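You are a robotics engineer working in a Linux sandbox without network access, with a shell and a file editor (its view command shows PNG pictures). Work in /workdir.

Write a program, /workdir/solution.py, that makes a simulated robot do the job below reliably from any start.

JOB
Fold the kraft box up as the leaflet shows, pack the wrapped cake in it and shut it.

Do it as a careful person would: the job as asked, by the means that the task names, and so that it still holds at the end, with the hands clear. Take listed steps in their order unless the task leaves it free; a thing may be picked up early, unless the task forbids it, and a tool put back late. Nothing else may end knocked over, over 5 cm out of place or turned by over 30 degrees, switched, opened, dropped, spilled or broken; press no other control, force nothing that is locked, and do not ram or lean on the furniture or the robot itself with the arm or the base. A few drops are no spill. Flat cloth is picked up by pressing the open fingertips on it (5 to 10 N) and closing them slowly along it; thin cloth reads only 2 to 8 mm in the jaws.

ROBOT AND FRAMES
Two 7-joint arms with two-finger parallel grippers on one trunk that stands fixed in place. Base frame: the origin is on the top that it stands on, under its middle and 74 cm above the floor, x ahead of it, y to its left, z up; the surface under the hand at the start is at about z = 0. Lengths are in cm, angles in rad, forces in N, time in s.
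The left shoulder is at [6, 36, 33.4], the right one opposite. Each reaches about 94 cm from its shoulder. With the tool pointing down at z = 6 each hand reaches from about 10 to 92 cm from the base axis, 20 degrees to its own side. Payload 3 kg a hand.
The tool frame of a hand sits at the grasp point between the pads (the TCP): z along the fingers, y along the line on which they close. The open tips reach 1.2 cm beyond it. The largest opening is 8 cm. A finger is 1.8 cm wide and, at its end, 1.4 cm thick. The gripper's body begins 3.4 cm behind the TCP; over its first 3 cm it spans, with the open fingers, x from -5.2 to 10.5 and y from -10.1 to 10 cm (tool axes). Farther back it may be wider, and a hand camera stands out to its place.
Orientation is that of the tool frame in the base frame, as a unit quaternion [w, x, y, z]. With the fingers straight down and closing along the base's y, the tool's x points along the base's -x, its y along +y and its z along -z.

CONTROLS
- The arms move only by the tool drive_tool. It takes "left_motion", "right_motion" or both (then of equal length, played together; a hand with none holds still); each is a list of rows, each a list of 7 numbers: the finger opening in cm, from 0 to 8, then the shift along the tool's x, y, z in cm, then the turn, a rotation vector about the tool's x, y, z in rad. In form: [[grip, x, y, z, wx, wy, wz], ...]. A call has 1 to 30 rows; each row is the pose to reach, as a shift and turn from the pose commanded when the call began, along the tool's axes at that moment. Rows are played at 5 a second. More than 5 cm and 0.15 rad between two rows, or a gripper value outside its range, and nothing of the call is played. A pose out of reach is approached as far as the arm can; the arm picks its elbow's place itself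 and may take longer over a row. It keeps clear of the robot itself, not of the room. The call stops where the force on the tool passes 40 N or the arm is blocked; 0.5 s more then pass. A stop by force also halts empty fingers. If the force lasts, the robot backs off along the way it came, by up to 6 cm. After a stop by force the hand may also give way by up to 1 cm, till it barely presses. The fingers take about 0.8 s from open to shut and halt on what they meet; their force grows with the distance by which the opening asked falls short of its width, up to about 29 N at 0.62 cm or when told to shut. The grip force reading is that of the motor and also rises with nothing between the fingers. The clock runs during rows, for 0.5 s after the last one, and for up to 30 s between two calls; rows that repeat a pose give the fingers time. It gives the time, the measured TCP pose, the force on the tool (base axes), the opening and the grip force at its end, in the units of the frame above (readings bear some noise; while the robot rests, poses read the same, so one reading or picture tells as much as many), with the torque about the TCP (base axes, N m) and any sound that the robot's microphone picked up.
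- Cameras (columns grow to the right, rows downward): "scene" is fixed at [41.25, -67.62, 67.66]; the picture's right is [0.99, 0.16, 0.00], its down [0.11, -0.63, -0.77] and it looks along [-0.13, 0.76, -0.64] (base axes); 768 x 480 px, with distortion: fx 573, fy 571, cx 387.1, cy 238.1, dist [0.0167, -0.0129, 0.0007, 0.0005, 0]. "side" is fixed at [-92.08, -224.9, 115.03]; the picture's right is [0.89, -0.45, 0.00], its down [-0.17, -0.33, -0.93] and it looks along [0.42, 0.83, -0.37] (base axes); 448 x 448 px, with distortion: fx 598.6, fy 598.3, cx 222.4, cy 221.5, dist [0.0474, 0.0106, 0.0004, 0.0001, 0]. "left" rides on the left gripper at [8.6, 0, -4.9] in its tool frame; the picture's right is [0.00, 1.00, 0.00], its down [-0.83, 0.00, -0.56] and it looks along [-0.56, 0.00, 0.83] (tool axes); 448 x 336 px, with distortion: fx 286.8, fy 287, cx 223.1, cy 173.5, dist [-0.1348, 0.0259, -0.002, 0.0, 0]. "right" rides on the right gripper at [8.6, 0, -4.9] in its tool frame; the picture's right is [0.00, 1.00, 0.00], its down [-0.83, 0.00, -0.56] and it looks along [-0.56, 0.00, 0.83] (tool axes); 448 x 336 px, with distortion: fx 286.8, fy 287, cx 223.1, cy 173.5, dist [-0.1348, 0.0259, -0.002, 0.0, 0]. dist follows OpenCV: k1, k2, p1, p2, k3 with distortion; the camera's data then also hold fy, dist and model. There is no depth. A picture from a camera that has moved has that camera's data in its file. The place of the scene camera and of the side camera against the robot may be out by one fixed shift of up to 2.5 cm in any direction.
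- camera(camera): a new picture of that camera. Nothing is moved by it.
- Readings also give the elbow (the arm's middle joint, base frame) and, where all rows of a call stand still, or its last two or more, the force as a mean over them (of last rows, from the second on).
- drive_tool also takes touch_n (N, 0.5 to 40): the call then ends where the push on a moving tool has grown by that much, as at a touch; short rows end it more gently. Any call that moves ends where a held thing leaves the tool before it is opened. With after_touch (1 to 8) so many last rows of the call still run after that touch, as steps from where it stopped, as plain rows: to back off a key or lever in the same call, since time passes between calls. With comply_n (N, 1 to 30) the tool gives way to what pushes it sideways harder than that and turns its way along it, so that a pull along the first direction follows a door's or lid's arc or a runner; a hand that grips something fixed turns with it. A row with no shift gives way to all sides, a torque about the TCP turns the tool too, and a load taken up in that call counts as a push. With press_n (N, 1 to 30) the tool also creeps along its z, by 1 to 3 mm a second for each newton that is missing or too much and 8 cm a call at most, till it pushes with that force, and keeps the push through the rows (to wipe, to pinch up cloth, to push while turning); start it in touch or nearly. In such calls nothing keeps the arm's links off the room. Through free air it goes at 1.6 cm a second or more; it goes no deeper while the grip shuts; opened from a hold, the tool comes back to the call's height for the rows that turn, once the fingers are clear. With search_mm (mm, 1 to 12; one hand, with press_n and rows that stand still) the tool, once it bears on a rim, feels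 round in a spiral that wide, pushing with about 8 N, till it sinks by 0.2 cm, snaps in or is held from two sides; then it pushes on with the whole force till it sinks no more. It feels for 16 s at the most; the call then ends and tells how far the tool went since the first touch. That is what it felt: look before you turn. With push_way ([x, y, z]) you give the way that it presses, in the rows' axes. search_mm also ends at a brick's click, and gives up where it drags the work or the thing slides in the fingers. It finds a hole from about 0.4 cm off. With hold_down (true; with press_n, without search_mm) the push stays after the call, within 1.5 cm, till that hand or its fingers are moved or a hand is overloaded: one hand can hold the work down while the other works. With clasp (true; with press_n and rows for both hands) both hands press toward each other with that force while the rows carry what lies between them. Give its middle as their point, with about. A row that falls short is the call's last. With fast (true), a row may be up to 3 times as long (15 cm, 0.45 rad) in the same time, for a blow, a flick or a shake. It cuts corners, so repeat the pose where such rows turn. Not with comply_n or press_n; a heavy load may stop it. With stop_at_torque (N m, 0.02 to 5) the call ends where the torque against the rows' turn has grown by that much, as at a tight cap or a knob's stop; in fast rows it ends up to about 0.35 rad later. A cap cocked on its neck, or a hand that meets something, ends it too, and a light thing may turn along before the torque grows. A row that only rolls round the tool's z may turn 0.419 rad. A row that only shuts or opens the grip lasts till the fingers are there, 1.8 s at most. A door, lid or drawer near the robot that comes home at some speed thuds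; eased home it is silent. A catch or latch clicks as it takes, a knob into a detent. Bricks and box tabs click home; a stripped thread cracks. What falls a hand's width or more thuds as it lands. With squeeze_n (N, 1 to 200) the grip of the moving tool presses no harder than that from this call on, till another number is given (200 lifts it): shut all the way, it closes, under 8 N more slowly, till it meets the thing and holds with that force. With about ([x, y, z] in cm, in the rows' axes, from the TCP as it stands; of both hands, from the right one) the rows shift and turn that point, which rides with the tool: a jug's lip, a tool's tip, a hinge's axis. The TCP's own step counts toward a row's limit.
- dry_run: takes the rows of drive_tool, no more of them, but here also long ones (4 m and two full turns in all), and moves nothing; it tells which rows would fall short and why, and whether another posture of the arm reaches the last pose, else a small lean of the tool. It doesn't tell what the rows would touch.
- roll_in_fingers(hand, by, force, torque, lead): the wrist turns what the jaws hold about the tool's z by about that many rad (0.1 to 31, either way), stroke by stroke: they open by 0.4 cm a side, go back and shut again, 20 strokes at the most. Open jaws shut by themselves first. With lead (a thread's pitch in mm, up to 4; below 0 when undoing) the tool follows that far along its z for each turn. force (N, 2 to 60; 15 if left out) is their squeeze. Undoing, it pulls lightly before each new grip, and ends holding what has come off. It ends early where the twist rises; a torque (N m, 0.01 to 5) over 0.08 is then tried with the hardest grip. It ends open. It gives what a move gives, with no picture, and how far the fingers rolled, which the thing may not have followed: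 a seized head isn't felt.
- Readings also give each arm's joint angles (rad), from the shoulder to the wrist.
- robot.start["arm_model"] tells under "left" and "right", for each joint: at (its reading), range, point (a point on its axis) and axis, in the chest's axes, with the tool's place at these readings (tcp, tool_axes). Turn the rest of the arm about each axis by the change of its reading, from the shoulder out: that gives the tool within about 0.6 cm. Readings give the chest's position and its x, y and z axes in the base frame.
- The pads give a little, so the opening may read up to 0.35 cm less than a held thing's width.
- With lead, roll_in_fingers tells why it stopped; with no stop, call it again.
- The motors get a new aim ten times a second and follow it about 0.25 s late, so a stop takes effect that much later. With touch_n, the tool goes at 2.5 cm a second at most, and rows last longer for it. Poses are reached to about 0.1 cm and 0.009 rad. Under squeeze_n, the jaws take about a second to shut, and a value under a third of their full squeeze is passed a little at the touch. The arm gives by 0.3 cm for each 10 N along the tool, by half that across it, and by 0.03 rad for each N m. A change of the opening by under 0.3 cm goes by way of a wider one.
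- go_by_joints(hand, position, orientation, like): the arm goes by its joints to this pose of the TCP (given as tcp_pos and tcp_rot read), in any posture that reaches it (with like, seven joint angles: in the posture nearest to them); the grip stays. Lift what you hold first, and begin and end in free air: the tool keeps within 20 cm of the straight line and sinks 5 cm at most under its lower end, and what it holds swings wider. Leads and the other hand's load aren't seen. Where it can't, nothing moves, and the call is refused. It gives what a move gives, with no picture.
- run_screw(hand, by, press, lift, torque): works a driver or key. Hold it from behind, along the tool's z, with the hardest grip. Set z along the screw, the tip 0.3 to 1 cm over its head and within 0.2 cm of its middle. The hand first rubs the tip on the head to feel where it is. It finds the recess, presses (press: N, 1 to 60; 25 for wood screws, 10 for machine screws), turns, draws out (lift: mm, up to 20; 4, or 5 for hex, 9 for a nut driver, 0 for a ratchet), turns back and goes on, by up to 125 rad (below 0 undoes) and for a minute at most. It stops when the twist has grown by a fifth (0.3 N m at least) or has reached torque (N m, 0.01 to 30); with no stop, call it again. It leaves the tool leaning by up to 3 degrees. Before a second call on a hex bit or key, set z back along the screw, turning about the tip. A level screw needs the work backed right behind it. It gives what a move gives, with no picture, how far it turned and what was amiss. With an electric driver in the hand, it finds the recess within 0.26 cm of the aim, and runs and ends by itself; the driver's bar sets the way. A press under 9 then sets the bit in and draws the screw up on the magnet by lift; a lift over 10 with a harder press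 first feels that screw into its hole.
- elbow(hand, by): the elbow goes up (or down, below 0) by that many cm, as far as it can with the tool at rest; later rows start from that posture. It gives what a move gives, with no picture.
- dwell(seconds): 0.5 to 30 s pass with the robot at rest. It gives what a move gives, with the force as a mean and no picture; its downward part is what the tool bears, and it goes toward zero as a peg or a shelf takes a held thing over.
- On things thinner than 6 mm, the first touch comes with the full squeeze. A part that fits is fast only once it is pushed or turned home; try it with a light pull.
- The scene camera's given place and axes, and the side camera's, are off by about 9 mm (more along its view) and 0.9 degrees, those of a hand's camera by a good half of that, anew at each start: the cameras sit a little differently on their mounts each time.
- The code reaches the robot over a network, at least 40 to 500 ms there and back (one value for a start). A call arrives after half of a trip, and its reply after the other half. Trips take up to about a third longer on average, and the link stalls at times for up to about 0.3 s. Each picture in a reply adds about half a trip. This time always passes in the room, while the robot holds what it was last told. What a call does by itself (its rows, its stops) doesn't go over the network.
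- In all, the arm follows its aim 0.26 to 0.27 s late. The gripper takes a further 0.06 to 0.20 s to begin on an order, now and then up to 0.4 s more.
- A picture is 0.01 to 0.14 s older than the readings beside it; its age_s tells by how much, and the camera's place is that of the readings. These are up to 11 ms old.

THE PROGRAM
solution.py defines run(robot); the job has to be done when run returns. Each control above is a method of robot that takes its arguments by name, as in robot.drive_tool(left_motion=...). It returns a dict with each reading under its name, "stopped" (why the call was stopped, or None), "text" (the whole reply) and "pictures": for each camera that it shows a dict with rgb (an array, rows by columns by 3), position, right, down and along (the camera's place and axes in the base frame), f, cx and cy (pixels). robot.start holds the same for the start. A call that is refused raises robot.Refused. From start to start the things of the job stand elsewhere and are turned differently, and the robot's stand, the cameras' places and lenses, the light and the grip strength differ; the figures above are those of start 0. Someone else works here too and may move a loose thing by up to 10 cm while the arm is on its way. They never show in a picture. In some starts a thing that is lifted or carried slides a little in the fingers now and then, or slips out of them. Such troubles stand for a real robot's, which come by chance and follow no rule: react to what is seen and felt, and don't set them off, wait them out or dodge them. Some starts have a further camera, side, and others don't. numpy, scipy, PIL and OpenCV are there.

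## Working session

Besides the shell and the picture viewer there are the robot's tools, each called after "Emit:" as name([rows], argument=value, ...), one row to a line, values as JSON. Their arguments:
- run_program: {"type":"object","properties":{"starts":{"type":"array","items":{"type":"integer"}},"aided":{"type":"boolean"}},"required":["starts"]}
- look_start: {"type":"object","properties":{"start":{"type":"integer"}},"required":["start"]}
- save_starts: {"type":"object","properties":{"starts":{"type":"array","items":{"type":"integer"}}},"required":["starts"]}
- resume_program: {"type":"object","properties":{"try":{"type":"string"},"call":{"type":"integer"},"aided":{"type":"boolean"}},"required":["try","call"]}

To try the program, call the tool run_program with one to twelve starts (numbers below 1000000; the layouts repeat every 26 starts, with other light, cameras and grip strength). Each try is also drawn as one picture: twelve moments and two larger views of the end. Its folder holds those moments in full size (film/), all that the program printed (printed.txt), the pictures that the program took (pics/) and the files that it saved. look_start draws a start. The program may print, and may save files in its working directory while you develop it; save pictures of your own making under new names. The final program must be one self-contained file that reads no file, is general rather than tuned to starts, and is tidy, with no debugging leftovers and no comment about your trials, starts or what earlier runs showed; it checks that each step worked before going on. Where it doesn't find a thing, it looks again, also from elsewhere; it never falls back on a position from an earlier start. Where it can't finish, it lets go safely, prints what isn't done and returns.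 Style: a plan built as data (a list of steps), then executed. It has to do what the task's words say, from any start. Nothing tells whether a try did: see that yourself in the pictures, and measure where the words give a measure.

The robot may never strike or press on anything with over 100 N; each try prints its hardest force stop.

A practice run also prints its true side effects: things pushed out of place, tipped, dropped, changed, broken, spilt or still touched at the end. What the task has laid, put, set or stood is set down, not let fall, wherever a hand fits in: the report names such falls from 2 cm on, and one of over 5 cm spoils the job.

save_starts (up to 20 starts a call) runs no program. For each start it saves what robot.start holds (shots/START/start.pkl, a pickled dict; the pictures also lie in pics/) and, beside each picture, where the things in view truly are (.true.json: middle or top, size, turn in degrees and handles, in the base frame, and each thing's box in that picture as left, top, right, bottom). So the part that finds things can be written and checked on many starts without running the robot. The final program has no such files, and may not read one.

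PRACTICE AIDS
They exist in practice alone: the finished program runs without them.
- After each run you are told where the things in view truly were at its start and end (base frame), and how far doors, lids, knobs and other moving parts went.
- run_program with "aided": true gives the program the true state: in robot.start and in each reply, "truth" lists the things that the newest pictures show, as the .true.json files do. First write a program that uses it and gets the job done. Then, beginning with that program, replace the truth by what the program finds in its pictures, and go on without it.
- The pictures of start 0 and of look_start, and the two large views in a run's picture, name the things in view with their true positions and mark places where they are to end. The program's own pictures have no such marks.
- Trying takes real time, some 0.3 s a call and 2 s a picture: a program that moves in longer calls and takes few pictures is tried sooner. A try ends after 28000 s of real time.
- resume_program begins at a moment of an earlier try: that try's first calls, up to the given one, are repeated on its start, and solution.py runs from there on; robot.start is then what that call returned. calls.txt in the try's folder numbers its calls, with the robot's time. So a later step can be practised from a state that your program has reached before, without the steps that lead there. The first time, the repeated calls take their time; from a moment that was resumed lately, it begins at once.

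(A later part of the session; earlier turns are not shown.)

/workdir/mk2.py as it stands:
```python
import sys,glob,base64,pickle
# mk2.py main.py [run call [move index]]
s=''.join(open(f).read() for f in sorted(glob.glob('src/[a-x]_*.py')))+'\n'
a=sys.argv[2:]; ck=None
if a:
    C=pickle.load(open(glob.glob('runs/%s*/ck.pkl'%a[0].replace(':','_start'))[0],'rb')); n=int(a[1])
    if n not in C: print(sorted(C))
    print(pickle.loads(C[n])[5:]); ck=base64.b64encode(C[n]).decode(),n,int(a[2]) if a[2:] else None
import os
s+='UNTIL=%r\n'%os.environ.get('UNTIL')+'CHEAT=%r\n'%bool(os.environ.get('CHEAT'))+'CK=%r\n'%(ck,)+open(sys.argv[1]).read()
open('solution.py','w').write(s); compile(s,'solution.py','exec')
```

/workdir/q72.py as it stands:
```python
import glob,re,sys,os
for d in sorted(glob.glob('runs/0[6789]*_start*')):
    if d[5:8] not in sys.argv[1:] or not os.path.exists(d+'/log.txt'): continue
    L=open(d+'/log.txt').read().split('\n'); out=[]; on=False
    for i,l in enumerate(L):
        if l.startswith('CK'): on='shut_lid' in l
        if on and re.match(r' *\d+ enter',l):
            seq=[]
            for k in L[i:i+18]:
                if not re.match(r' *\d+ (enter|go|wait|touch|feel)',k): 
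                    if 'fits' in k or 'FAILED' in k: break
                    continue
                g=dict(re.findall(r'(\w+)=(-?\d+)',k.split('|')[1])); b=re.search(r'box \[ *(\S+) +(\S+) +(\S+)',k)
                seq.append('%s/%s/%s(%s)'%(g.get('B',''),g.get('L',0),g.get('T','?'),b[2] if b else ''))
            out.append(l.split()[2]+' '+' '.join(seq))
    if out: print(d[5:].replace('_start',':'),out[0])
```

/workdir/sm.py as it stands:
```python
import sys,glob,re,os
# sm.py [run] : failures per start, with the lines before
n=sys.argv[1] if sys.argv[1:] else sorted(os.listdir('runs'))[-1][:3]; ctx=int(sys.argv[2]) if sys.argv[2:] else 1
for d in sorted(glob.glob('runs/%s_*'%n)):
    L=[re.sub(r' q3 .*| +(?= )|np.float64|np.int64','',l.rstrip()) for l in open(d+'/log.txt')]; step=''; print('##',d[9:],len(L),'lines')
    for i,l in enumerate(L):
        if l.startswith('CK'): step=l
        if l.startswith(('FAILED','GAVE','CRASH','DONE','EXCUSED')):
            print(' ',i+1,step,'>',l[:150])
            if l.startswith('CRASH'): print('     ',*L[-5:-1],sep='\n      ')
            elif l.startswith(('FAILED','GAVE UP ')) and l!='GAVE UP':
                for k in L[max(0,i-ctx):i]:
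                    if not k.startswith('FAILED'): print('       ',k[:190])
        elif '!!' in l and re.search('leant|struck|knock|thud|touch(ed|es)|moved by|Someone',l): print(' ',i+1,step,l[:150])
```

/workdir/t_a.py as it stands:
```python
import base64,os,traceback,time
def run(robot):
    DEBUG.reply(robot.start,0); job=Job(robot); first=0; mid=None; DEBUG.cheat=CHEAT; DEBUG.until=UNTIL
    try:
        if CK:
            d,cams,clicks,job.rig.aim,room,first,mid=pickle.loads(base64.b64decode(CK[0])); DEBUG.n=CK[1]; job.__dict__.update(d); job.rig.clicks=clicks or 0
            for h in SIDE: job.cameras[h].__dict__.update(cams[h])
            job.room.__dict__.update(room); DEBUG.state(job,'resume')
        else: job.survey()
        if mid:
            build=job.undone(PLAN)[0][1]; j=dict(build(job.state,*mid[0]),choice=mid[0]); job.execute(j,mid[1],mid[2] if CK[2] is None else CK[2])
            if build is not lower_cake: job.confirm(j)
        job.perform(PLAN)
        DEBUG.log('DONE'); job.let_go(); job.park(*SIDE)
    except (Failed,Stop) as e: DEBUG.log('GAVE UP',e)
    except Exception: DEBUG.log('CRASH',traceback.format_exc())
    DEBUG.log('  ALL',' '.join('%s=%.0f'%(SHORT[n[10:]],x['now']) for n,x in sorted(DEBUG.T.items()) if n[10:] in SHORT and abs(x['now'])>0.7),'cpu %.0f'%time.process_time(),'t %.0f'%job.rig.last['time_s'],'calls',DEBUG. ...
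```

```bash
cd /workdir && (echo "SLACK=56.5"; cat t_a.py) > t_f.py && python3 mk2.py t_f.py
```

```text
(no output)
```

Emit:
run_program(starts=[220,221,222,223,224,225,226,227,228,229,230,231], aided=true)

```text
start 220: the program ran to its end; ended at 1533 s after 629 calls; force stops 0; side effects: none; picture: runs/080_start220/film.png
truly, at the start (base frame, cm): kraft box middle [12.6, 15.0, 0.1], turned 104.0 degrees; wrapped cake middle [18.3, 59.0, 2.7], turned -164.0 degrees; kraft box inside top [12.2, 14.9, 0.2], turned 104.0 degrees; yellow t-shirt middle [0.0, 89.3, 1.1]; red t-shirt middle [21.0, 89.3, 1.1]; cake tray middle [18.3, 59.0, 0.6], turned -164.0 degrees; kraft box left front ear middle [24.5, 6.6, 0.1], turned to -0.0 degrees (shut 90.0, open 0.0)
truly, at the end (base frame, cm): kraft box middle [26.9, 9.6, 0.1], turned -45.0 degrees; wrapped cake middle [27.0, 9.8, 2.5], turned -135.0 degrees; kraft box inside top [27.2, 9.9, 0.2], turned -45.0 degrees; cake tray middle [18.3, 59.0, 0.6], turned -164.0 degrees; kraft box left wall top middle [21.0, 15.6, 7.3], turned to 87.6 degrees (shut 90.0, open 0.0); kraft box left back ear middle [23.5, 18.1, 3.7], turned to 89.5 degrees (shut 90.0, open 0.0)
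truly, parts that move: kraft box left front ear turns from 90 (shut) to 0 (open) degrees: -0 at the start, -26.2 to 140.5 on the way, 89.6 at the end; kraft box right front ear turns from 90 (shut) to 0 (open) degrees: -0 at the start, -26.2 to 139.5 on the way, 89.6 at the end; kraft box front wall turns from 90 (shut) to 0 (open) degrees: 0 at the start, 0 to 151.7 on the way, 89.6 at the end; kraft box right wall top turns from 90 (shut) to 0 (open) degrees: 0 at the start, -0.1 to 88.6 on the way, 87.2 at the end; kraft box right inner wall turns from 90 (shut) to 0 (open) degrees: 0 at the start, -0.1 to 108.7 on the way, 92.2 at the end; kraft box right outer wall turns from 90 (shut) to 0 (open) degrees: 0 at the start, -0.1 to 90.4 on the way, 89.6 at the end; kraft box back wall turns from 90 (shut) to 0 (open) degrees: -0 at the start, -1.1 to 141.2 on the way, 87.1 at the end; kraft box left outer wall turns from 90 (shut) to 0 (open) degrees: -0 at the start, -0.4 to 90.3 on the way, 89.6 at the end

start 221: the program ran to its end; ended at 1384 s after 599 calls; force stops 1, the hardest at 40 N; side effects: none; picture: runs/080_start221/film.png
truly, at the start (base frame, cm): kraft box middle [13.1, -14.9, 0.1], turned -96.0 degrees; wrapped cake middle [20.2, -59.1, 2.7], turned -130.0 degrees; kraft box inside top [13.5, -14.9, 0.2], turned -96.0 degrees; box leaflet middle [57.1, -17.8, 13.3], turned -106.0 degrees; kraft box tuck flap middle [41.5, -17.7, 0.1], turned to -0.0 degrees (shut 90.0, open 0.0); kraft box left lid wing middle [33.4, -6.4, 0.1], turned to 0.0 degrees (shut 90.0, open 0.0); kraft box lid middle [32.3, -16.8, 0.1], turned to -0.0 degrees (shut 90.0, open 0.0); red t-shirt middle [9.0, -89.3, 1.1]; kraft box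 right lid wing middle [31.3, -27.2, 0.1], turned to 0.0 degrees (shut 90.0, open 0.0); kraft box left back ear middle [23.7, -4.8, 0.1], turned to 0.0 degrees (shut 90.0, open 0.0); kraft box back wall middle [22.7, -15.8, 0.1], turned to -0.0 degrees (shut 90.0, open 0.0); cake tray middle [20.2, -59.1, 0.6], turned -130.0 degrees; yellow t-shirt middle [30.0, -89.3, 1.1]; kraft box right back ear middle [21.4, -26.8, 0.1], turned to 0.0 degrees (shut 90.0, open 0.0)
truly, at the end (base frame, cm): kraft box middle [29.2, 11.9, 0.1], turned -49.0 degrees; kraft box inside top [29.5, 12.2, 0.2], turned -49.0 degrees; cake tray middle [20.2, -59.1, 0.6], turned -130.0 degrees; kraft box left wall top middle [23.7, 18.2, 7.3], turned to 87.3 degrees (shut 90.0, open 0.0); kraft box left back ear middle [26.5, 20.6, 3.8], turned to 89.5 degrees (shut 90.0, open 0.0); kraft box left lid wing middle [24.8, 18.2, 4.3], turned to 93.0 degrees (shut 90.0, open 0.0); kraft box left outer wall middle [23.5, 18.4, 3.7], turned to 89.6 degrees (shut 90.0, open 0.0); kraft box left inner wall middle [23.9, 18.0, 3.8], turned to 92.1 degrees (shut 90.0, open 0.0)
truly, parts that move: kraft box tuck flap turns from 90 (shut) to 0 (open) degrees: -0 at the start, -0 to 113 on the way, 81.4 at the end; kraft box left lid wing turns from 90 (shut) to 0 (open) degrees: 0 at the start, -18.2 to 160.4 on the way, 93 at the end; kraft box lid turns from 90 (shut) to 0 (open) degrees: -0 at the start, -138.5 to 97.7 on the way, 97.7 at the end; kraft box right lid wing turns from 90 (shut) to 0 (open) degrees: 0 at the start, -48.1 to 160.5 on the way, 92.5 at the end; kraft box left back ear turns from 90 (shut) to 0 (open) degrees: 0 at the start, -5.4 to 130.9 on the way, 89.5 at the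 end; kraft box back wall turns from 90 (shut) to 0 (open) degrees: -0 at the start, -0.1 to 142.1 on the way, 84.3 at the end; kraft box right back ear turns from 90 (shut) to 0 (open) degrees: 0 at the start, -5.4 to 130.7 on the way, 89.5 at the end; kraft box right inner wall turns from 90 (shut) to 0 (open) degrees: 0 at the start, 0 to 107.5 on the way, 91.4 at the end

start 222: the program ran to its end; ended at 1463 s after 631 calls; force stops 0; side effects: none; picture: runs/080_start222/film.png
truly, at the start (base frame, cm): kraft box middle [10.5, 17.8, 0.1], turned -57.0 degrees; wrapped cake middle [15.6, -18.3, 2.7], turned 125.0 degrees; kraft box inside top [10.9, 18.0, 0.2], turned -57.0 degrees; box leaflet middle [54.1, 15.6, 13.3], turned -86.0 degrees; kraft box right lid wing middle [32.5, 19.5, 0.1], turned to 0.0 degrees (shut 90.0, open 0.0); kraft box tuck flap middle [34.5, 33.3, 0.1], turned to -0.0 degrees (shut 90.0, open 0.0); kraft box right back ear middle [24.5, 13.7, 0.1], turned to 0.0 degrees (shut 90.0, open 0.0); kraft box left lid wing middle [21.1, 37.1, 0.1], turned to 0.0 degrees (shut 90.0, open 0.0); kraft box lid middle [26.7, 28.2, 0.1], turned to -0.0 degrees (shut 90.0, open 0.0); kraft box right inner wall middle [21.2, 1.2, 0.1], turned to 0.0 degrees (shut 90.0, open 0.0)
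truly, at the end (base frame, cm): kraft box middle [31.7, 6.5, 0.1], turned -14.0 degrees; wrapped cake middle [31.1, 5.8, 2.5], turned 75.0 degrees; kraft box inside top [31.8, 6.9, 0.2], turned -14.0 degrees; yellow t-shirt middle [25.0, -54.3, 1.1]
truly, parts that move: kraft box right lid wing turns from 90 (shut) to 0 (open) degrees: 0 at the start, -17.1 to 158.5 on the way, 91.7 at the end; kraft box tuck flap turns from 90 (shut) to 0 (open) degrees: -0 at the start, -0 to 110.2 on the way, 83 at the end; kraft box right back ear turns from 90 (shut) to 0 (open) degrees: 0 at the start, -6.1 to 132 on the way, 89.5 at the end; kraft box left lid wing turns from 90 (shut) to 0 (open) degrees: 0 at the start, -70.4 to 166.3 on the way, 96.6 at the end; kraft box lid turns from 90 (shut) to 0 (open) degrees: -0 at the start, -139.3 to 96.4 on the way, 96.3 at the end; kraft box right inner wall turns from 90 (shut) to 0 (open) degrees: 0 at the start, -0.1 to 110.6 on the way, 92.1 at the end; kraft box left back ear turns from 90 (shut) to 0 (open) degrees: 0 at the start, -6.1 to 133.5 on the way, 89.5 at the end; kraft box back wall turns from 90 (shut) to 0 (open) degrees: -0 at the start, -0.1 to 142.6 on the way, 85.8 at the end

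start 223: the program ran to its end; ended at 1362 s after 557 calls; force stops 0; side effects: none; picture: runs/080_start223/film.png
truly, at the start (base frame, cm): kraft box middle [20.3, 26.8, 0.1], turned 88.0 degrees; wrapped cake middle [19.1, 66.3, 2.7], turned -131.0 degrees; kraft box inside top [19.9, 26.8, 0.2], turned 88.0 degrees; cake tray middle [19.1, 66.3, 0.6], turned -131.0 degrees; yellow t-shirt middle [0.0, 99.3, 1.1]; red t-shirt middle [21.0, 99.3, 1.1]; kraft box left front ear middle [29.6, 15.5, 0.1], turned to -0.0 degrees (shut 90.0, open 0.0); kraft box front wall middle [30.0, 26.6, 0.1], turned to 0.0 degrees (shut 90.0, open 0.0); kraft box right inner wall middle [20.8, 46.6, 0.1], turned to 0.0 degrees (shut 90.0, open 0.0); kraft box left wall top middle [19.9, 10.8, 0.1], turned to 0.0 degrees (shut 90.0, open 0.0)
truly, at the end (base frame, cm): kraft box middle [25.0, 9.0, 0.1], turned -50.0 degrees; wrapped cake middle [24.7, 9.2, 2.5], turned 39.0 degrees; kraft box inside top [25.3, 9.2, 0.2], turned -50.0 degrees; cake tray middle [19.2, 66.3, 0.6], turned -131.0 degrees
truly, parts that move: kraft box left front ear turns from 90 (shut) to 0 (open) degrees: -0 at the start, -28.9 to 139.3 on the way, 89.5 at the end; kraft box front wall turns from 90 (shut) to 0 (open) degrees: 0 at the start, 0 to 153.5 on the way, 87.6 at the end; kraft box right inner wall turns from 90 (shut) to 0 (open) degrees: 0 at the start, -0.1 to 109.4 on the way, 92.3 at the end; kraft box left wall top turns from 90 (shut) to 0 (open) degrees: 0 at the start, -0.1 to 94 on the way, 87.8 at the end; kraft box right front ear turns from 90 (shut) to 0 (open) degrees: -0 at the start, -28.9 to 139 on the way, 89.5 at the end; kraft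 box right wall top turns from 90 (shut) to 0 (open) degrees: 0 at the start, -0.1 to 88 on the way, 87.1 at the end; kraft box right outer wall turns from 90 (shut) to 0 (open) degrees: 0 at the start, -0.1 to 90.4 on the way, 89.6 at the end; kraft box right back ear turns from 90 (shut) to 0 (open) degrees: 0 at the start, -4.9 to 130.7 on the way, 89.5 at the end

start 224: the program ran to its end; ended at 1595 s after 676 calls; force stops 0; side effects: none; picture: runs/080_start224/film.png
truly, at the start (base frame, cm): kraft box middle [12.8, 15.9, 0.1], turned -79.0 degrees; wrapped cake middle [20.6, -29.4, 2.7], turned 15.0 degrees; kraft box inside top [13.2, 15.9, 0.2], turned -79.0 degrees; box leaflet middle [56.9, 21.3, 13.3], turned -80.0 degrees; kraft box tuck flap middle [40.8, 21.5, 0.1], turned to -0.0 degrees (shut 90.0, open 0.0); kraft box left lid wing middle [29.8, 30.0, 0.1], turned to 0.0 degrees (shut 90.0, open 0.0); kraft box lid middle [31.7, 19.6, 0.1], turned to -0.0 degrees (shut 90.0, open 0.0); kraft box left back ear middle [20.0, 28.6, 0.1], turned to 0.0 degrees (shut 90.0, open 0.0); kraft box right lid wing middle [33.9, 9.4, 0.1], turned to 0.0 degrees (shut 90.0, open 0.0)
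truly, at the end (base frame, cm): kraft box middle [39.3, 2.6, 0.1], turned -158.0 degrees; wrapped cake middle [39.3, 2.1, 2.5], turned 112.0 degrees; kraft box inside top [39.5, 2.3, 0.2], turned -158.0 degrees; yellow t-shirt middle [30.0, -59.3, 1.1]; cake tray middle [20.8, -29.5, 0.6], turned 17.0 degrees; red t-shirt middle [9.0, -59.3, 1.1]
truly, parts that move: kraft box tuck flap turns from 90 (shut) to 0 (open) degrees: -0 at the start, -0 to 108.3 on the way, 82.2 at the end; kraft box left lid wing turns from 90 (shut) to 0 (open) degrees: 0 at the start, -58.2 to 169.5 on the way, 98 at the end; kraft box lid turns from 90 (shut) to 0 (open) degrees: -0 at the start, -136.3 to 96.9 on the way, 96.9 at the end; kraft box left back ear turns from 90 (shut) to 0 (open) degrees: 0 at the start, -1.4 to 133.1 on the way, 89.5 at the end; kraft box right lid wing turns from 90 (shut) to 0 (open) degrees: 0 at the start, -13.5 to 160.3 on the way, 92.3 at the end; kraft box left inner wall turns from 90 (shut) to 0 (open) degrees: 0 at the start, 0 to 109.8 on the way, 91.2 at the end; kraft box back wall turns from 90 (shut) to 0 (open) degrees: -0 at the start, -0.1 to 138.5 on the way, 85.1 at the end; kraft box left wall top turns from 90 (shut) to 0 (open) degrees: 0 at the start, 0 to 90.9 on the way, 88.3 at the end

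start 225: the program ran to its end; ended at 1467 s after 645 calls; force stops 0; side effects: none; picture: runs/080_start225/film.png
truly, at the start (base frame, cm): kraft box middle [7.9, -18.2, 0.1], turned 51.0 degrees; wrapped cake middle [20.0, 21.1, 2.7], turned 172.0 degrees; kraft box inside top [7.6, -18.0, 0.2], turned 51.0 degrees
truly, at the end (base frame, cm): kraft box middle [22.5, -6.5, 0.1], turned -112.0 degrees; wrapped cake middle [22.4, -6.5, 2.5], turned 157.0 degrees; kraft box inside top [22.9, -6.6, 0.2], turned -112.0 degrees; red t-shirt middle [16.0, 54.3, 1.1]
truly, parts that move: kraft box right inner wall turns from 90 (shut) to 0 (open) degrees: 0 at the start, 0 to 109.5 on the way, 93.1 at the end; kraft box right back ear turns from 90 (shut) to 0 (open) degrees: 0 at the start, -3.8 to 139.8 on the way, 89.5 at the end; kraft box right lid wing turns from 90 (shut) to 0 (open) degrees: 0 at the start, -32.9 to 160.2 on the way, 92.6 at the end; kraft box right wall top turns from 90 (shut) to 0 (open) degrees: 0 at the start, 0 to 87.9 on the way, 86.3 at the end; kraft box right front ear turns from 90 (shut) to 0 (open) degrees: -0 at the start, -27.7 to 139.4 on the way, 89.6 at the end; kraft box front wall turns from 90 (shut) to 0 (open) degrees: 0 at the start, 0 to 153 on the way, 89.6 at the end; kraft box right outer wall turns from 90 (shut) to 0 (open) degrees: 0 at the start, -1.5 to 90.4 on the way, 89.6 at the end; kraft box back wall turns from 90 (shut) to 0 (open) degrees: -0 at the start, -1.6 to 140.9 on the way, 84.3 at the end

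start 226: the program ran to its end; ended at 1247 s after 611 calls; force stops 0; side effects: none; picture: runs/080_start226/film.png
truly, at the start (base frame, cm): kraft box middle [13.2, 18.0, 0.1], turned -74.0 degrees; wrapped cake middle [26.5, -28.6, 2.7], turned -156.0 degrees; kraft box inside top [13.6, 18.1, 0.2], turned -74.0 degrees; box leaflet middle [56.1, 7.7, 13.3], turned -89.0 degrees; kraft box tuck flap middle [40.7, 25.8, 0.1], turned to -0.0 degrees (shut 90.0, open 0.0); kraft box right lid wing middle [34.7, 13.2, 0.1], turned to 0.0 degrees (shut 90.0, open 0.0); kraft box left lid wing middle [29.0, 33.4, 0.1], turned to 0.0 degrees (shut 90.0, open 0.0); kraft box lid middle [31.8, 23.3, 0.1], turned to -0.0 degrees (shut 90.0, open 0.0)
truly, at the end (base frame, cm): kraft box middle [34.2, -0.8, 0.1], turned -163.0 degrees; wrapped cake middle [34.3, -0.5, 2.5], turned 107.0 degrees; kraft box inside top [34.3, -1.2, 0.2], turned -163.0 degrees; yellow t-shirt middle [30.0, -59.3, 1.1]; cake tray middle [26.5, -28.6, 0.6], turned -156.0 degrees; red t-shirt middle [9.0, -59.3, 1.1]
truly, parts that move: kraft box tuck flap turns from 90 (shut) to 0 (open) degrees: -0 at the start, -0 to 114 on the way, 82 at the end; kraft box right lid wing turns from 90 (shut) to 0 (open) degrees: 0 at the start, -19.3 to 158.7 on the way, 91.3 at the end; kraft box left lid wing turns from 90 (shut) to 0 (open) degrees: 0 at the start, -28.5 to 160.3 on the way, 92.4 at the end; kraft box lid turns from 90 (shut) to 0 (open) degrees: -0 at the start, -139.1 to 97.2 on the way, 97.2 at the end; kraft box left back ear turns from 90 (shut) to 0 (open) degrees: 0 at the start, -5.2 to 137 on the way, 89.5 at the end; kraft box left inner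 wall turns from 90 (shut) to 0 (open) degrees: 0 at the start, 0 to 111.2 on the way, 92.5 at the end; kraft box back wall turns from 90 (shut) to 0 (open) degrees: -0 at the start, -0.1 to 142 on the way, 84.9 at the end; kraft box left outer wall turns from 90 (shut) to 0 (open) degrees: -0 at the start, -0.7 to 90.4 on the way, 89.6 at the end

start 227: the program ran to its end; ended at 1371 s after 676 calls; force stops 0; side effects: none; picture: runs/080_start227/film.png
truly, at the start (base frame, cm): kraft box middle [12.6, -16.9, 0.1], turned 56.0 degrees; wrapped cake middle [20.5, 22.7, 2.7], turned 5.0 degrees; kraft box inside top [12.2, -16.7, 0.2], turned 56.0 degrees; kraft box right front ear middle [26.7, -13.0, 0.1], turned to -0.0 degrees (shut 90.0, open 0.0); kraft box right inner wall middle [23.6, -0.5, 0.1], turned to 0.0 degrees (shut 90.0, open 0.0); kraft box right wall top middle [21.5, -3.6, 0.1], turned to 0.0 degrees (shut 90.0, open 0.0); kraft box right outer wall middle [19.4, -6.8, 0.1], turned to 0.0 degrees (shut 90.0, open 0.0); kraft box left front ear middle [14.4, -31.5, 0.1], turned to -0.0 degrees (shut 90.0, open 0.0); kraft box front wall middle [20.6, -22.3, 0.1], turned to 0.0 degrees (shut 90.0, open 0.0)
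truly, at the end (base frame, cm): kraft box middle [25.7, 0.4, 0.1], turned -120.0 degrees; wrapped cake middle [25.8, 0.6, 2.5], turned -31.0 degrees; kraft box inside top [26.0, 0.2, 0.2], turned -120.0 degrees; red t-shirt middle [21.0, 59.3, 1.1]
truly, parts that move: kraft box right front ear turns from 90 (shut) to 0 (open) degrees: -0 at the start, -23 to 140 on the way, 89.5 at the end; kraft box right inner wall turns from 90 (shut) to 0 (open) degrees: 0 at the start, -0.1 to 110.3 on the way, 92.4 at the end; kraft box right wall top turns from 90 (shut) to 0 (open) degrees: 0 at the start, 0 to 93.9 on the way, 87.1 at the end; kraft box right outer wall turns from 90 (shut) to 0 (open) degrees: 0 at the start, -0.5 to 90.3 on the way, 89.6 at the end; kraft box left front ear turns from 90 (shut) to 0 (open) degrees: -0 at the start, -23 to 139.9 on the way, 89.5 at the end; kraft box front wall turns from 90 (shut) to 0 (open) degrees: 0 at the start, 0 to 150.6 on the way, 89 at the end; kraft box right lid wing turns from 90 (shut) to 0 (open) degrees: 0 at the start, -20.7 to 161.9 on the way, 92.2 at the end; kraft box right back ear turns from 90 (shut) to 0 (open) degrees: 0 at the start, -6.4 to 135.9 on the way, 89.5 at the end

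start 228: the program ran to its end; ended at 1521 s after 588 calls; force stops 0; side effects: none; picture: runs/080_start228/film.png
truly, at the start (base frame, cm): kraft box middle [19.0, 20.9, 0.1], turned 101.0 degrees; wrapped cake middle [12.1, 62.0, 2.7], turned 121.0 degrees; kraft box inside top [18.6, 20.8, 0.2], turned 101.0 degrees; yellow t-shirt middle [0.0, 89.3, 1.1]; cake tray middle [12.1, 62.0, 0.6], turned 121.0 degrees; red t-shirt middle [21.0, 89.3, 1.1]
truly, at the end (base frame, cm): kraft box middle [27.2, 9.4, 0.1], turned -52.0 degrees; wrapped cake middle [27.4, 9.5, 2.5], turned -141.0 degrees; kraft box inside top [27.5, 9.6, 0.2], turned -52.0 degrees; cake tray middle [12.1, 62.0, 0.6], turned 121.0 degrees; kraft box left wall top middle [22.1, 16.0, 7.3], turned to 87.8 degrees (shut 90.0, open 0.0); kraft box left back ear middle [24.9, 18.1, 3.7], turned to 89.5 degrees (shut 90.0, open 0.0)
truly, parts that move: kraft box right front ear turns from 90 (shut) to 0 (open) degrees: -0 at the start, -32.9 to 139.7 on the way, 89.5 at the end; kraft box right inner wall turns from 90 (shut) to 0 (open) degrees: 0 at the start, -0.1 to 110.1 on the way, 92.1 at the end; kraft box right wall top turns from 90 (shut) to 0 (open) degrees: 0 at the start, -0.1 to 91.3 on the way, 87.3 at the end; kraft box right outer wall turns from 90 (shut) to 0 (open) degrees: 0 at the start, -0.2 to 90.4 on the way, 89.6 at the end; kraft box front wall turns from 90 (shut) to 0 (open) degrees: 0 at the start, 0 to 154.2 on the way, 89.1 at the end; kraft box right back ear turns from 90 (shut) to 0 (open) degrees: 0 at the start, -2.8 to 134.6 on the way, 89.5 at the end; kraft box left front ear turns from 90 (shut) to 0 (open) degrees: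 -0 at the start, -32.9 to 140.1 on the way, 89.5 at the end; kraft box back wall turns from 90 (shut) to 0 (open) degrees: -0 at the start, -0.5 to 139.9 on the way, 87.4 at the end

start 229: the program ran to its end; ended at 1533 s after 674 calls; force stops 0; side effects: none; picture: runs/080_start229/film.png
truly, at the start (base frame, cm): kraft box middle [16.6, 16.6, 0.1], turned -82.0 degrees; wrapped cake middle [15.8, -23.0, 2.7], turned 86.0 degrees; kraft box inside top [17.0, 16.7, 0.2], turned -82.0 degrees; box leaflet middle [58.8, 9.3, 13.3], turned -90.0 degrees; kraft box left lid wing middle [34.2, 29.9, 0.1], turned to 0.0 degrees (shut 90.0, open 0.0); kraft box tuck flap middle [44.8, 20.8, 0.1], turned to -0.0 degrees (shut 90.0, open 0.0); kraft box lid middle [35.7, 19.5, 0.1], turned to -0.0 degrees (shut 90.0, open 0.0); kraft box left back ear middle [24.4, 29.0, 0.1], turned to 0.0 degrees (shut 90.0, open 0.0); kraft box right lid wing middle [37.3, 9.1, 0.1], turned to 0.0 degrees (shut 90.0, open 0.0)
truly, at the end (base frame, cm): kraft box middle [38.8, 17.4, 0.1], turned 178.0 degrees; wrapped cake middle [39.0, 17.6, 2.5], turned 88.0 degrees; kraft box inside top [38.7, 17.0, 0.2], turned 178.0 degrees; yellow t-shirt middle [30.0, -59.3, 1.1]; kraft box front wall middle [39.0, 23.5, 3.7], turned to 89.3 degrees (shut 90.0, open 0.0); kraft box tuck flap middle [39.0, 23.0, 3.6], turned to 82.8 degrees (shut 90.0, open 0.0); kraft box right wall top middle [30.4, 17.7, 7.3], turned to 87.2 degrees (shut 90.0, open 0.0); kraft box right front ear middle [30.6, 21.1, 3.6], turned to 89.5 degrees (shut 90.0, open 0.0); kraft box lid middle [38.7, 16.7, 7.1], turned to 96.4 degrees (shut 90.0, open 0.0); red t-shirt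 middle [9.0, -59.3, 1.1]; kraft box right inner wall middle [30.7, 17.7, 3.8], turned to 92.2 degrees (shut 90.0, open 0.0); kraft box right outer wall middle [30.2, 17.8, 3.7], turned to 89.6 degrees (shut 90.0, open 0.0); kraft box right lid wing middle [31.2, 17.0, 4.3], turned to 94.2 degrees (shut 90.0, open 0.0); kraft box left wall top middle [47.1, 17.0, 7.3], turned to 90.1 degrees (shut 90.0, open 0.0)
truly, parts that move: kraft box left lid wing turns from 90 (shut) to 0 (open) degrees: 0 at the start, -23.6 to 160.7 on the way, 93.3 at the end; kraft box tuck flap turns from 90 (shut) to 0 (open) degrees: -0 at the start, -0 to 119.6 on the way, 82.8 at the end; kraft box lid turns from 90 (shut) to 0 (open) degrees: -0 at the start, -138.4 to 96.4 on the way, 96.4 at the end; kraft box left back ear turns from 90 (shut) to 0 (open) degrees: 0 at the start, -6 to 135.9 on the way, 89.5 at the end; kraft box right lid wing turns from 90 (shut) to 0 (open) degrees: 0 at the start, -14.5 to 163.3 on the way, 94.2 at the end; kraft box left inner wall turns from 90 (shut) to 0 (open) degrees: 0 at the start, 0 to 110.6 on the way, 89.3 at the end; kraft box left wall top turns from 90 (shut) to 0 (open) degrees: 0 at the start, 0 to 92.8 on the way, 90.1 at the end; kraft box left outer wall turns from 90 (shut) to 0 (open) degrees: -0 at the start, -0.3 to 90.3 on the way, 89.6 at the end

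start 230: the program ran to its end; ended at 1401 s after 601 calls; force stops 0; side effects: none; picture: runs/080_start230/film.png
truly, at the start (base frame, cm): kraft box middle [10.7, 18.4, 0.1], turned 100.0 degrees; wrapped cake middle [15.7, 58.2, 2.7], turned -150.0 degrees; kraft box inside top [10.3, 18.3, 0.2], turned 100.0 degrees; red t-shirt middle [16.0, 94.3, 1.1]; yellow t-shirt middle [-5.0, 94.3, 1.1]; cake tray middle [15.7, 58.2, 0.6], turned -150.0 degrees; kraft box left front ear middle [22.0, 9.1, 0.1], turned to -0.0 degrees (shut 90.0, open 0.0)
truly, at the end (base frame, cm): kraft box middle [21.7, 5.9, 0.1], turned -62.0 degrees; wrapped cake middle [21.6, 6.4, 2.5], turned -152.0 degrees; kraft box inside top [22.0, 6.1, 0.2], turned -62.0 degrees; cake tray middle [15.7, 58.2, 0.6], turned -150.0 degrees
truly, parts that move: kraft box left front ear turns from 90 (shut) to 0 (open) degrees: -0 at the start, -27.6 to 138.8 on the way, 89.6 at the end; kraft box right front ear turns from 90 (shut) to 0 (open) degrees: -0 at the start, -27.6 to 140.4 on the way, 89.6 at the end; kraft box right inner wall turns from 90 (shut) to 0 (open) degrees: 0 at the start, -0.5 to 110.6 on the way, 92.8 at the end; kraft box front wall turns from 90 (shut) to 0 (open) degrees: 0 at the start, 0 to 152.6 on the way, 89.6 at the end; kraft box right outer wall turns from 90 (shut) to 0 (open) degrees: 0 at the start, -2.5 to 90.5 on the way, 89.6 at the end; kraft box left outer wall turns from 90 (shut) to 0 (open) degrees: -0 at the start, -0.3 to 90.4 on the way, 89.6 at the end; kraft box left wall top turns from 90 (shut) to 0 (open) degrees: 0 at the start, 0 to 90.3 on the way, 86.6 at the end; kraft box left inner wall turns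 from 90 (shut) to 0 (open) degrees: 0 at the start, -0.1 to 108.4 on the way, 92.8 at the end

start 231: the program ran to its end; ended at 1429 s after 678 calls; force stops 0; side effects: none; picture: runs/080_start231/film.png
truly, at the start (base frame, cm): kraft box middle [12.8, -19.0, 0.1], turned 109.0 degrees; wrapped cake middle [5.7, 18.6, 2.7], turned 64.0 degrees; kraft box inside top [12.4, -19.1, 0.2], turned 109.0 degrees; kraft box left inner wall middle [19.4, -37.7, 0.1], turned to 0.0 degrees (shut 90.0, open 0.0); kraft box left wall top middle [18.1, -34.1, 0.1], turned to 0.0 degrees (shut 90.0, open 0.0); kraft box left front ear middle [25.5, -26.3, 0.1], turned to -0.0 degrees (shut 90.0, open 0.0); kraft box left outer wall middle [16.9, -30.5, 0.1], turned to -0.0 degrees (shut 90.0, open 0.0); kraft box front wall middle [21.9, -15.8, 0.1], turned to 0.0 degrees (shut 90.0, open 0.0)
truly, at the end (base frame, cm): kraft box middle [24.7, 9.3, 0.1], turned -101.0 degrees; wrapped cake middle [24.7, 9.2, 2.5], turned -10.0 degrees; kraft box inside top [25.1, 9.2, 0.2], turned -101.0 degrees; red t-shirt middle [16.0, 54.3, 1.1]; kraft box left wall top middle [26.3, 17.5, 7.3], turned to 87.8 degrees (shut 90.0, open 0.0); kraft box left outer wall middle [26.4, 17.7, 3.7], turned to 89.6 degrees (shut 90.0, open 0.0); kraft box left back ear middle [30.0, 16.7, 3.8], turned to 89.5 degrees (shut 90.0, open 0.0); kraft box left lid wing middle [27.0, 16.6, 4.3], turned to 93.4 degrees (shut 90.0, open 0.0); kraft box left inner wall middle [26.3, 17.2, 3.8], turned to 91.6 degrees (shut 90.0, open 0.0); kraft box left front ear middle [23.0, 18.2, 3.6], turned to 89.5 degrees (shut 90.0, open 0.0)
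truly, parts that move: kraft box left inner wall turns from 90 (shut) to 0 (open) degrees: 0 at the start, 0 to 108.2 on the way, 91.6 at the end; kraft box left wall top turns from 90 (shut) to 0 (open) degrees: 0 at the start, -0.1 to 89.3 on the way, 87.8 at the end; kraft box left front ear turns from 90 (shut) to 0 (open) degrees: -0 at the start, -22.5 to 140.1 on the way, 89.5 at the end; kraft box left outer wall turns from 90 (shut) to 0 (open) degrees: -0 at the start, -0.3 to 90.5 on the way, 89.6 at the end; kraft box front wall turns from 90 (shut) to 0 (open) degrees: 0 at the start, 0 to 150.5 on the way, 89.3 at the end; kraft box right inner wall turns from 90 (shut) to 0 (open) degrees: 0 at the start, 0 to 109.1 on the way, 92.8 at the end; kraft box right wall top turns from 90 (shut) to 0 (open) degrees: 0 at the start, 0 to 91.4 on the way, 86.6 at the end; kraft box right front ear turns from 90 (shut) to 0 (open) degrees: -0 at the start, -22.5 to 139.6 on the way, 89.5 at the end
```

```bash
cd /workdir; python3 q72.py 080; python3 sm.py 080 1 | sed -E 's/CK ([0-9]+) ([a-z_]+) \{[^>]*\}/CK \1 \2/' | cut -c1-190; grep -c " park " runs/080_*/log.txt | tr '\n' ' '; grep -h "ALL" runs/080_*/log.txt; grep -h " lies " runs/080_start221/log.txt; grep -A4 " park " runs/080_start22[0-3]/log.txt | sed -E 's/(lbe|lfe|li|lo|lt|rbe|rfe|ri|ro|rt)=[-0-9]+ //g' | cut -c26-190 | head -24
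```

```text
080:220 l 87/-85/57(0.1) 87/-85/57(0.1) 87/16/75(0.1) 87/41/114(0.) 87/41/114(0.) /59/114(0.) /71/106(-0.1) /86/92(0.) /95/84(0.3) /95/84(0.3) /95/84(0.3)
080:221 l 84/-84/55(0.2) 84/-84/55(0.2) 84/20/70(0.3) 84/44/113(0.3) 84/44/113(0.3) 84/60/113(0.3) /75/98(-0.1) /88/90(-0.1) /98/81(-0.) /98/81(-0.) /98/81(-0.)
080:222 l 86/-84/56(0.) 86/-84/56(0.) 86/19/68(0.) 86/44/110(-0.1) 86/44/110(-0.1) /62/106(-0.4) /73/99(-0.5) /87/92(-0.4) /96/83(-0.4) /96/83(-0.4) /96/83(-0.4)
080:223 l 85/-84/56(0.5) 85/-84/56(0.5) 85/16/76(0.5) 85/41/115(0.4) 85/41/115(0.4) 85/59/116(0.4) /72/110(0.4) /87/91(0.3) /96/83(0.3) /96/83(0.3) /96/83(0.3)
080:224 r 85/-85/58(0.3) 85/-85/58(0.3) 85/19/72(0.3) 85/45/108(-0.4) 85/45/108(-0.4) /63/106(-0.4) /76/95(-0.5) /88/89(-0.4) /97/82(-0.4) /97/82(-0.4) /97/82(-0.4)
080:225 r 84/-85/59(0.2) 84/-85/59(0.2) 84/18/76(0.3) 84/45/111(0.3) 84/45/111(0.3) 84/62/113(0.3) 84/74/102(0.2) 84/88/90(0.3) 84/98/81(0.3) 84/98/81(0.3) 84/98/81(0.3)
080:226 r 84/-87/58(0.2) 84/-87/58(0.2) 84/19/74(0.3) 84/44/114(0.3) 84/44/114(0.3) /62/114(0.3) /74/108(0.2) /88/90(0.2) /97/82(0.2) /97/82(0.2) /97/82(0.2)
080:227 r 87/-82/57(0.) 87/-82/57(0.) 87/17/73(0.) 87/41/116(0.) 87/40/115(0.) 87/58/116(0.) 88/71/112(0.) 88/86/93(0.) 88/94/85(0.) 88/94/85(0.) 88/94/85(0.)
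080:228 l 87/-86/58(0.5) 87/-86/58(0.5) 87/13/78(0.5) 87/39/119(0.5) 87/38/118(0.5) 87/56/120(0.5) /70/109(0.1) /84/94(0.2) /95/85(0.2) /95/85(0.2) /95/85(0.2)
080:229 l 86/-85/59(0.6) 86/-85/59(0.6) 86/12/81(0.6) 86/41/118(0.6) 86/41/118(0.6) 86/58/120(0.6) /71/112(0.5) /87/91(0.4) /96/83(0.4) /96/83(0.4) /96/83(0.4)
080:230 l 84/-85/61(0.3) 84/-85/61(0.3) 84/15/80(0.3) 84/44/114(0.2) 84/44/114(0.2) 84/60/114(0.2) /74/104(0.) /88/90(0.1) /97/82(0.1) /97/82(0.1) /97/82(0.1)
080:231 r 84/-83/57(0.3) 84/-83/57(0.3) 84/17/76(0.3) 84/47/105(-0.4) 84/47/105(-0.4) /64/101(-0.6) /75/97(-0.7) /88/90(-0.6) /98/81(-0.6) /98/81(-0.6) /98/81(-0.6)
## start220 506 lines
  365 CK 418 lower_cake > FAILED the cake is not where it was seen
         cake 0.17 [0.39 5.42 0.26]
  504 CK 583 shut_lid > DONE
## start221 489 lines
  50 CK 44 lift_flap > FAILED a hand was stopped on its way
         ?? arms 3.9 19/24 | l body 2.0 #24 at [ 9. 4. 15.] q [ 1.81 0.66 -0.5 2.49 -0.34 -0.38 0.77] | r body 13.0 #23 at [ 30. -22. 22.] q [ 0.52 0.36 -0. 2.76 0.02 0.03 0.58]
  487 CK 548 shut_lid > DONE
## start222 511 lines
  509 CK 580 shut_lid > DONE
## start223 444 lines
  442 CK 528 shut_lid > DONE
## start224 574 lines
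  492 CK 575 shut_lid > FAILED the cake has slid in the box
         lies 7.6 3.9
  513 CK 613 lower_cake > FAILED a hand was stopped on its way
         ?? arms 35.1 25/34 | l body 21.2 #24 at [26. 4. 26.] q [ 0.79 0.33 0.02 2.52 -0.01 0.29 1.24] | r body 16.1 #31 at [ -9. -23. 60.] q [-0.43 -0.88 0. 2.75 0. 1.28 -0.43]
  572 CK 651 shut_lid > DONE
## start225 513 lines
  511 CK 596 shut_lid > DONE
## start226 496 lines
  494 CK 563 shut_lid > DONE
## start227 519 lines
  517 CK 625 shut_lid > DONE
## start228 475 lines
  473 CK 556 shut_lid > DONE
## start229 554 lines
  375 CK 390 lower_cake > FAILED an arm was stopped on its way
         !! stopped (right hand): the held thing left the tool; the commanded pose is now the measured one
  482 CK 524 fold_wing > FAILED there is no clear way for an arm
        576 go l [-4.5 20.5 12.6] F [-1. -0. 0.] g=0.20 | B=86 lbe=90 li=89 lw=93 lo=90 lt=90 L=-84 rbe=90 ri=92 rw=-6 rt=87 T=66 box [ 0.1 0.1 -0.3] t0 t=1299
  552 CK 624 shut_lid > DONE
## start230 474 lines
  472 CK 546 shut_lid > DONE
## start231 517 lines
  515 CK 625 shut_lid > DONE
runs/080_start220/log.txt:1 runs/080_start221/log.txt:0 runs/080_start222/log.txt:0 runs/080_start223/log.txt:1 runs/080_start224/log.txt:1 runs/080_start225/log.txt:1 runs/080_start226/log.txt:2 runs/080_start227/log.txt:1 runs/080_start228/log.txt:1 runs/080_start229/log.txt:2 runs/080_start230/log.txt:1 runs/080_start231/log.txt:2   ALL B=87 F=90 lbe=90 lfe=90 li=92 lw=93 lo=90 lt=88 L=95 rbe=90 rfe=90 ri=92 rw=94 ro=90 rt=87 T=84 cpu 201 t 1532 calls 629
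  ALL B=84 F=89 lbe=90 lfe=90 li=92 lw=93 lo=90 lt=87 L=98 rbe=90 rfe=90 ri=91 rw=92 ro=90 rt=88 T=81 cpu 212 t 1384 calls 599
  ALL B=86 F=90 lbe=90 lfe=90 li=93 lw=97 lo=90 lt=87 L=96 rbe=90 rfe=90 ri=92 rw=92 ro=90 rt=87 T=83 cpu 143 t 1463 calls 631
  ALL B=86 F=88 lbe=90 lfe=90 li=92 lw=93 lo=90 lt=88 L=96 rbe=90 rfe=90 ri=92 rw=94 ro=90 rt=87 T=83 cpu 161 t 1362 calls 556
  ALL B=85 F=86 lbe=90 lfe=90 li=91 lw=98 lo=90 lt=88 L=97 rbe=90 rfe=90 ri=92 rw=92 ro=90 rt=87 T=82 cpu 178 t 1594 calls 676
  ALL B=84 F=90 lbe=90 lfe=90 li=92 lw=91 lo=90 lt=88 L=98 rbe=90 rfe=90 ri=93 rw=93 ro=90 rt=86 T=81 cpu 152 t 1467 calls 645
  ALL B=85 F=89 lbe=90 lfe=90 li=92 lw=92 lo=90 lt=87 L=97 rbe=90 rfe=90 ri=92 rw=91 ro=90 rt=87 T=82 cpu 153 t 1247 calls 611
  ALL B=88 F=89 lbe=90 lfe=90 li=92 lw=92 lo=90 lt=88 L=94 rbe=90 rfe=90 ri=92 rw=92 ro=90 rt=87 T=85 cpu 144 t 1371 calls 676
  ALL B=87 F=89 lbe=90 lfe=90 li=92 lw=93 lo=90 lt=88 L=95 rbe=90 rfe=90 ri=92 rw=92 ro=90 rt=87 T=85 cpu 169 t 1521 calls 587
  ALL B=86 F=89 lbe=90 lfe=90 li=89 lw=93 lo=90 lt=90 L=96 rbe=90 rfe=90 ri=92 rw=94 ro=90 rt=87 T=83 cpu 171 t 1533 calls 674
  ALL B=85 F=90 lbe=90 lfe=90 li=93 lw=90 lo=90 lt=87 L=97 rbe=90 rfe=90 ri=93 rw=92 ro=90 rt=87 T=82 cpu 163 t 1400 calls 599
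  ALL B=84 F=89 lbe=90 lfe=90 li=92 lw=93 lo=90 lt=88 L=98 rbe=90 rfe=90 ri=93 rw=92 ro=90 rt=87 T=81 cpu 144 t 1429 calls 678
    lies 6.4 3.3
    lies 6.5 3.5
:520 park   l [-38.8 -11.6  36. ] F [-0. -0. -0.] g=7.99 | B=87 lw=-12 L=-84 rw=-7 T=65 box [-0.1 -0.1  0.3] t0 t=1258 q3 -0.00 -0.41 gap 37.2 real 37.3 dev 0.1 0.4
-521 go     r [ 4.4 17.2 12.8] F [ 1. -0. -0.] g=0.19 | B=87 lw=-12 L=-84 rw=-7 T=103 box [-0.1 -0.1  0.3] t0 t=1260 q3 0.00 -0.65 gap 32.7 real 30.2 dev 0.1 22.6
-522 wait   l [-38.8 -11.6  36. ] F [1. 0. 1.] g=7.99 | B=87 lw=-12 L=-84 rw=-7 T=102 box [-0.1 -0.1  0.3] t0 t=1265 q3 -0.00 -0.63 gap 32.9 real 30.2 dev 0.1 22.4
-523 go     r [ 4.4 20.5 12.6] F [-1.  1.  1.] g=0.19 | B=87 lw=-12 L=-84 rw=-7 T=65 box [-0.  -0.2  0.3] t0 t=1268 q3 0.00 -0.18 gap 37.2 real 37.5 dev 0.1 1.7
-   travel left 0 [[16.1, 6.6, 37.1, 34.7, 36.5, 12.0], [19.3, 20.9, 4.0, 9.9, 17.7, 12.0]] 

:468 park   l [-38.6  -7.6  36. ] F [ 0. -1. -0.] g=7.98 | B=86 lw=-12 L=-82 rw=-7 T=64 box [-0.  -0.2 -0.3] t0 t=1119 q3 -0.00 -0.04 gap 35.1 real 35.4 dev 0.1 1.7
-469 go     r [ 4.2 17.4 12.9] F [-1.  1.  1.] g=0.18 | B=86 lw=-12 L=-82 rw=-7 T=101 box [-0.1 -0.2  0.7] t0 t=1122 q3 -0.00 -0.42 gap 34.0 real 28.3 dev 0.1 21.7
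-470 wait   l [-38.6  -7.6  36. ] F [ 0. -0. -1.] g=7.98 | B=86 lw=-12 L=-82 rw=-7 T=101 box [-0.1 -0.2  0.7] t0 t=1127 q3 -0.00 -0.41 gap 34.1 real 28.3 dev 0.1 21.
-471 go     r [ 4.2 20.6 12.8] F [ 0. -0.  1.] g=0.18 | B=86 lw=-12 L=-82 rw=-7 T=64 box [-0.  -0.2 -0.3] t0 t=1130 q3 -0.00 0.04 gap 35.1 real 35.3 dev 0.1 2.0
-   travel left 0 [[16.1, 6.7, 36.7, 34.7, 34.3, 12.0], [16.7, 22.7, 4.1, 9.9, 17.4, 12.0]] 
```

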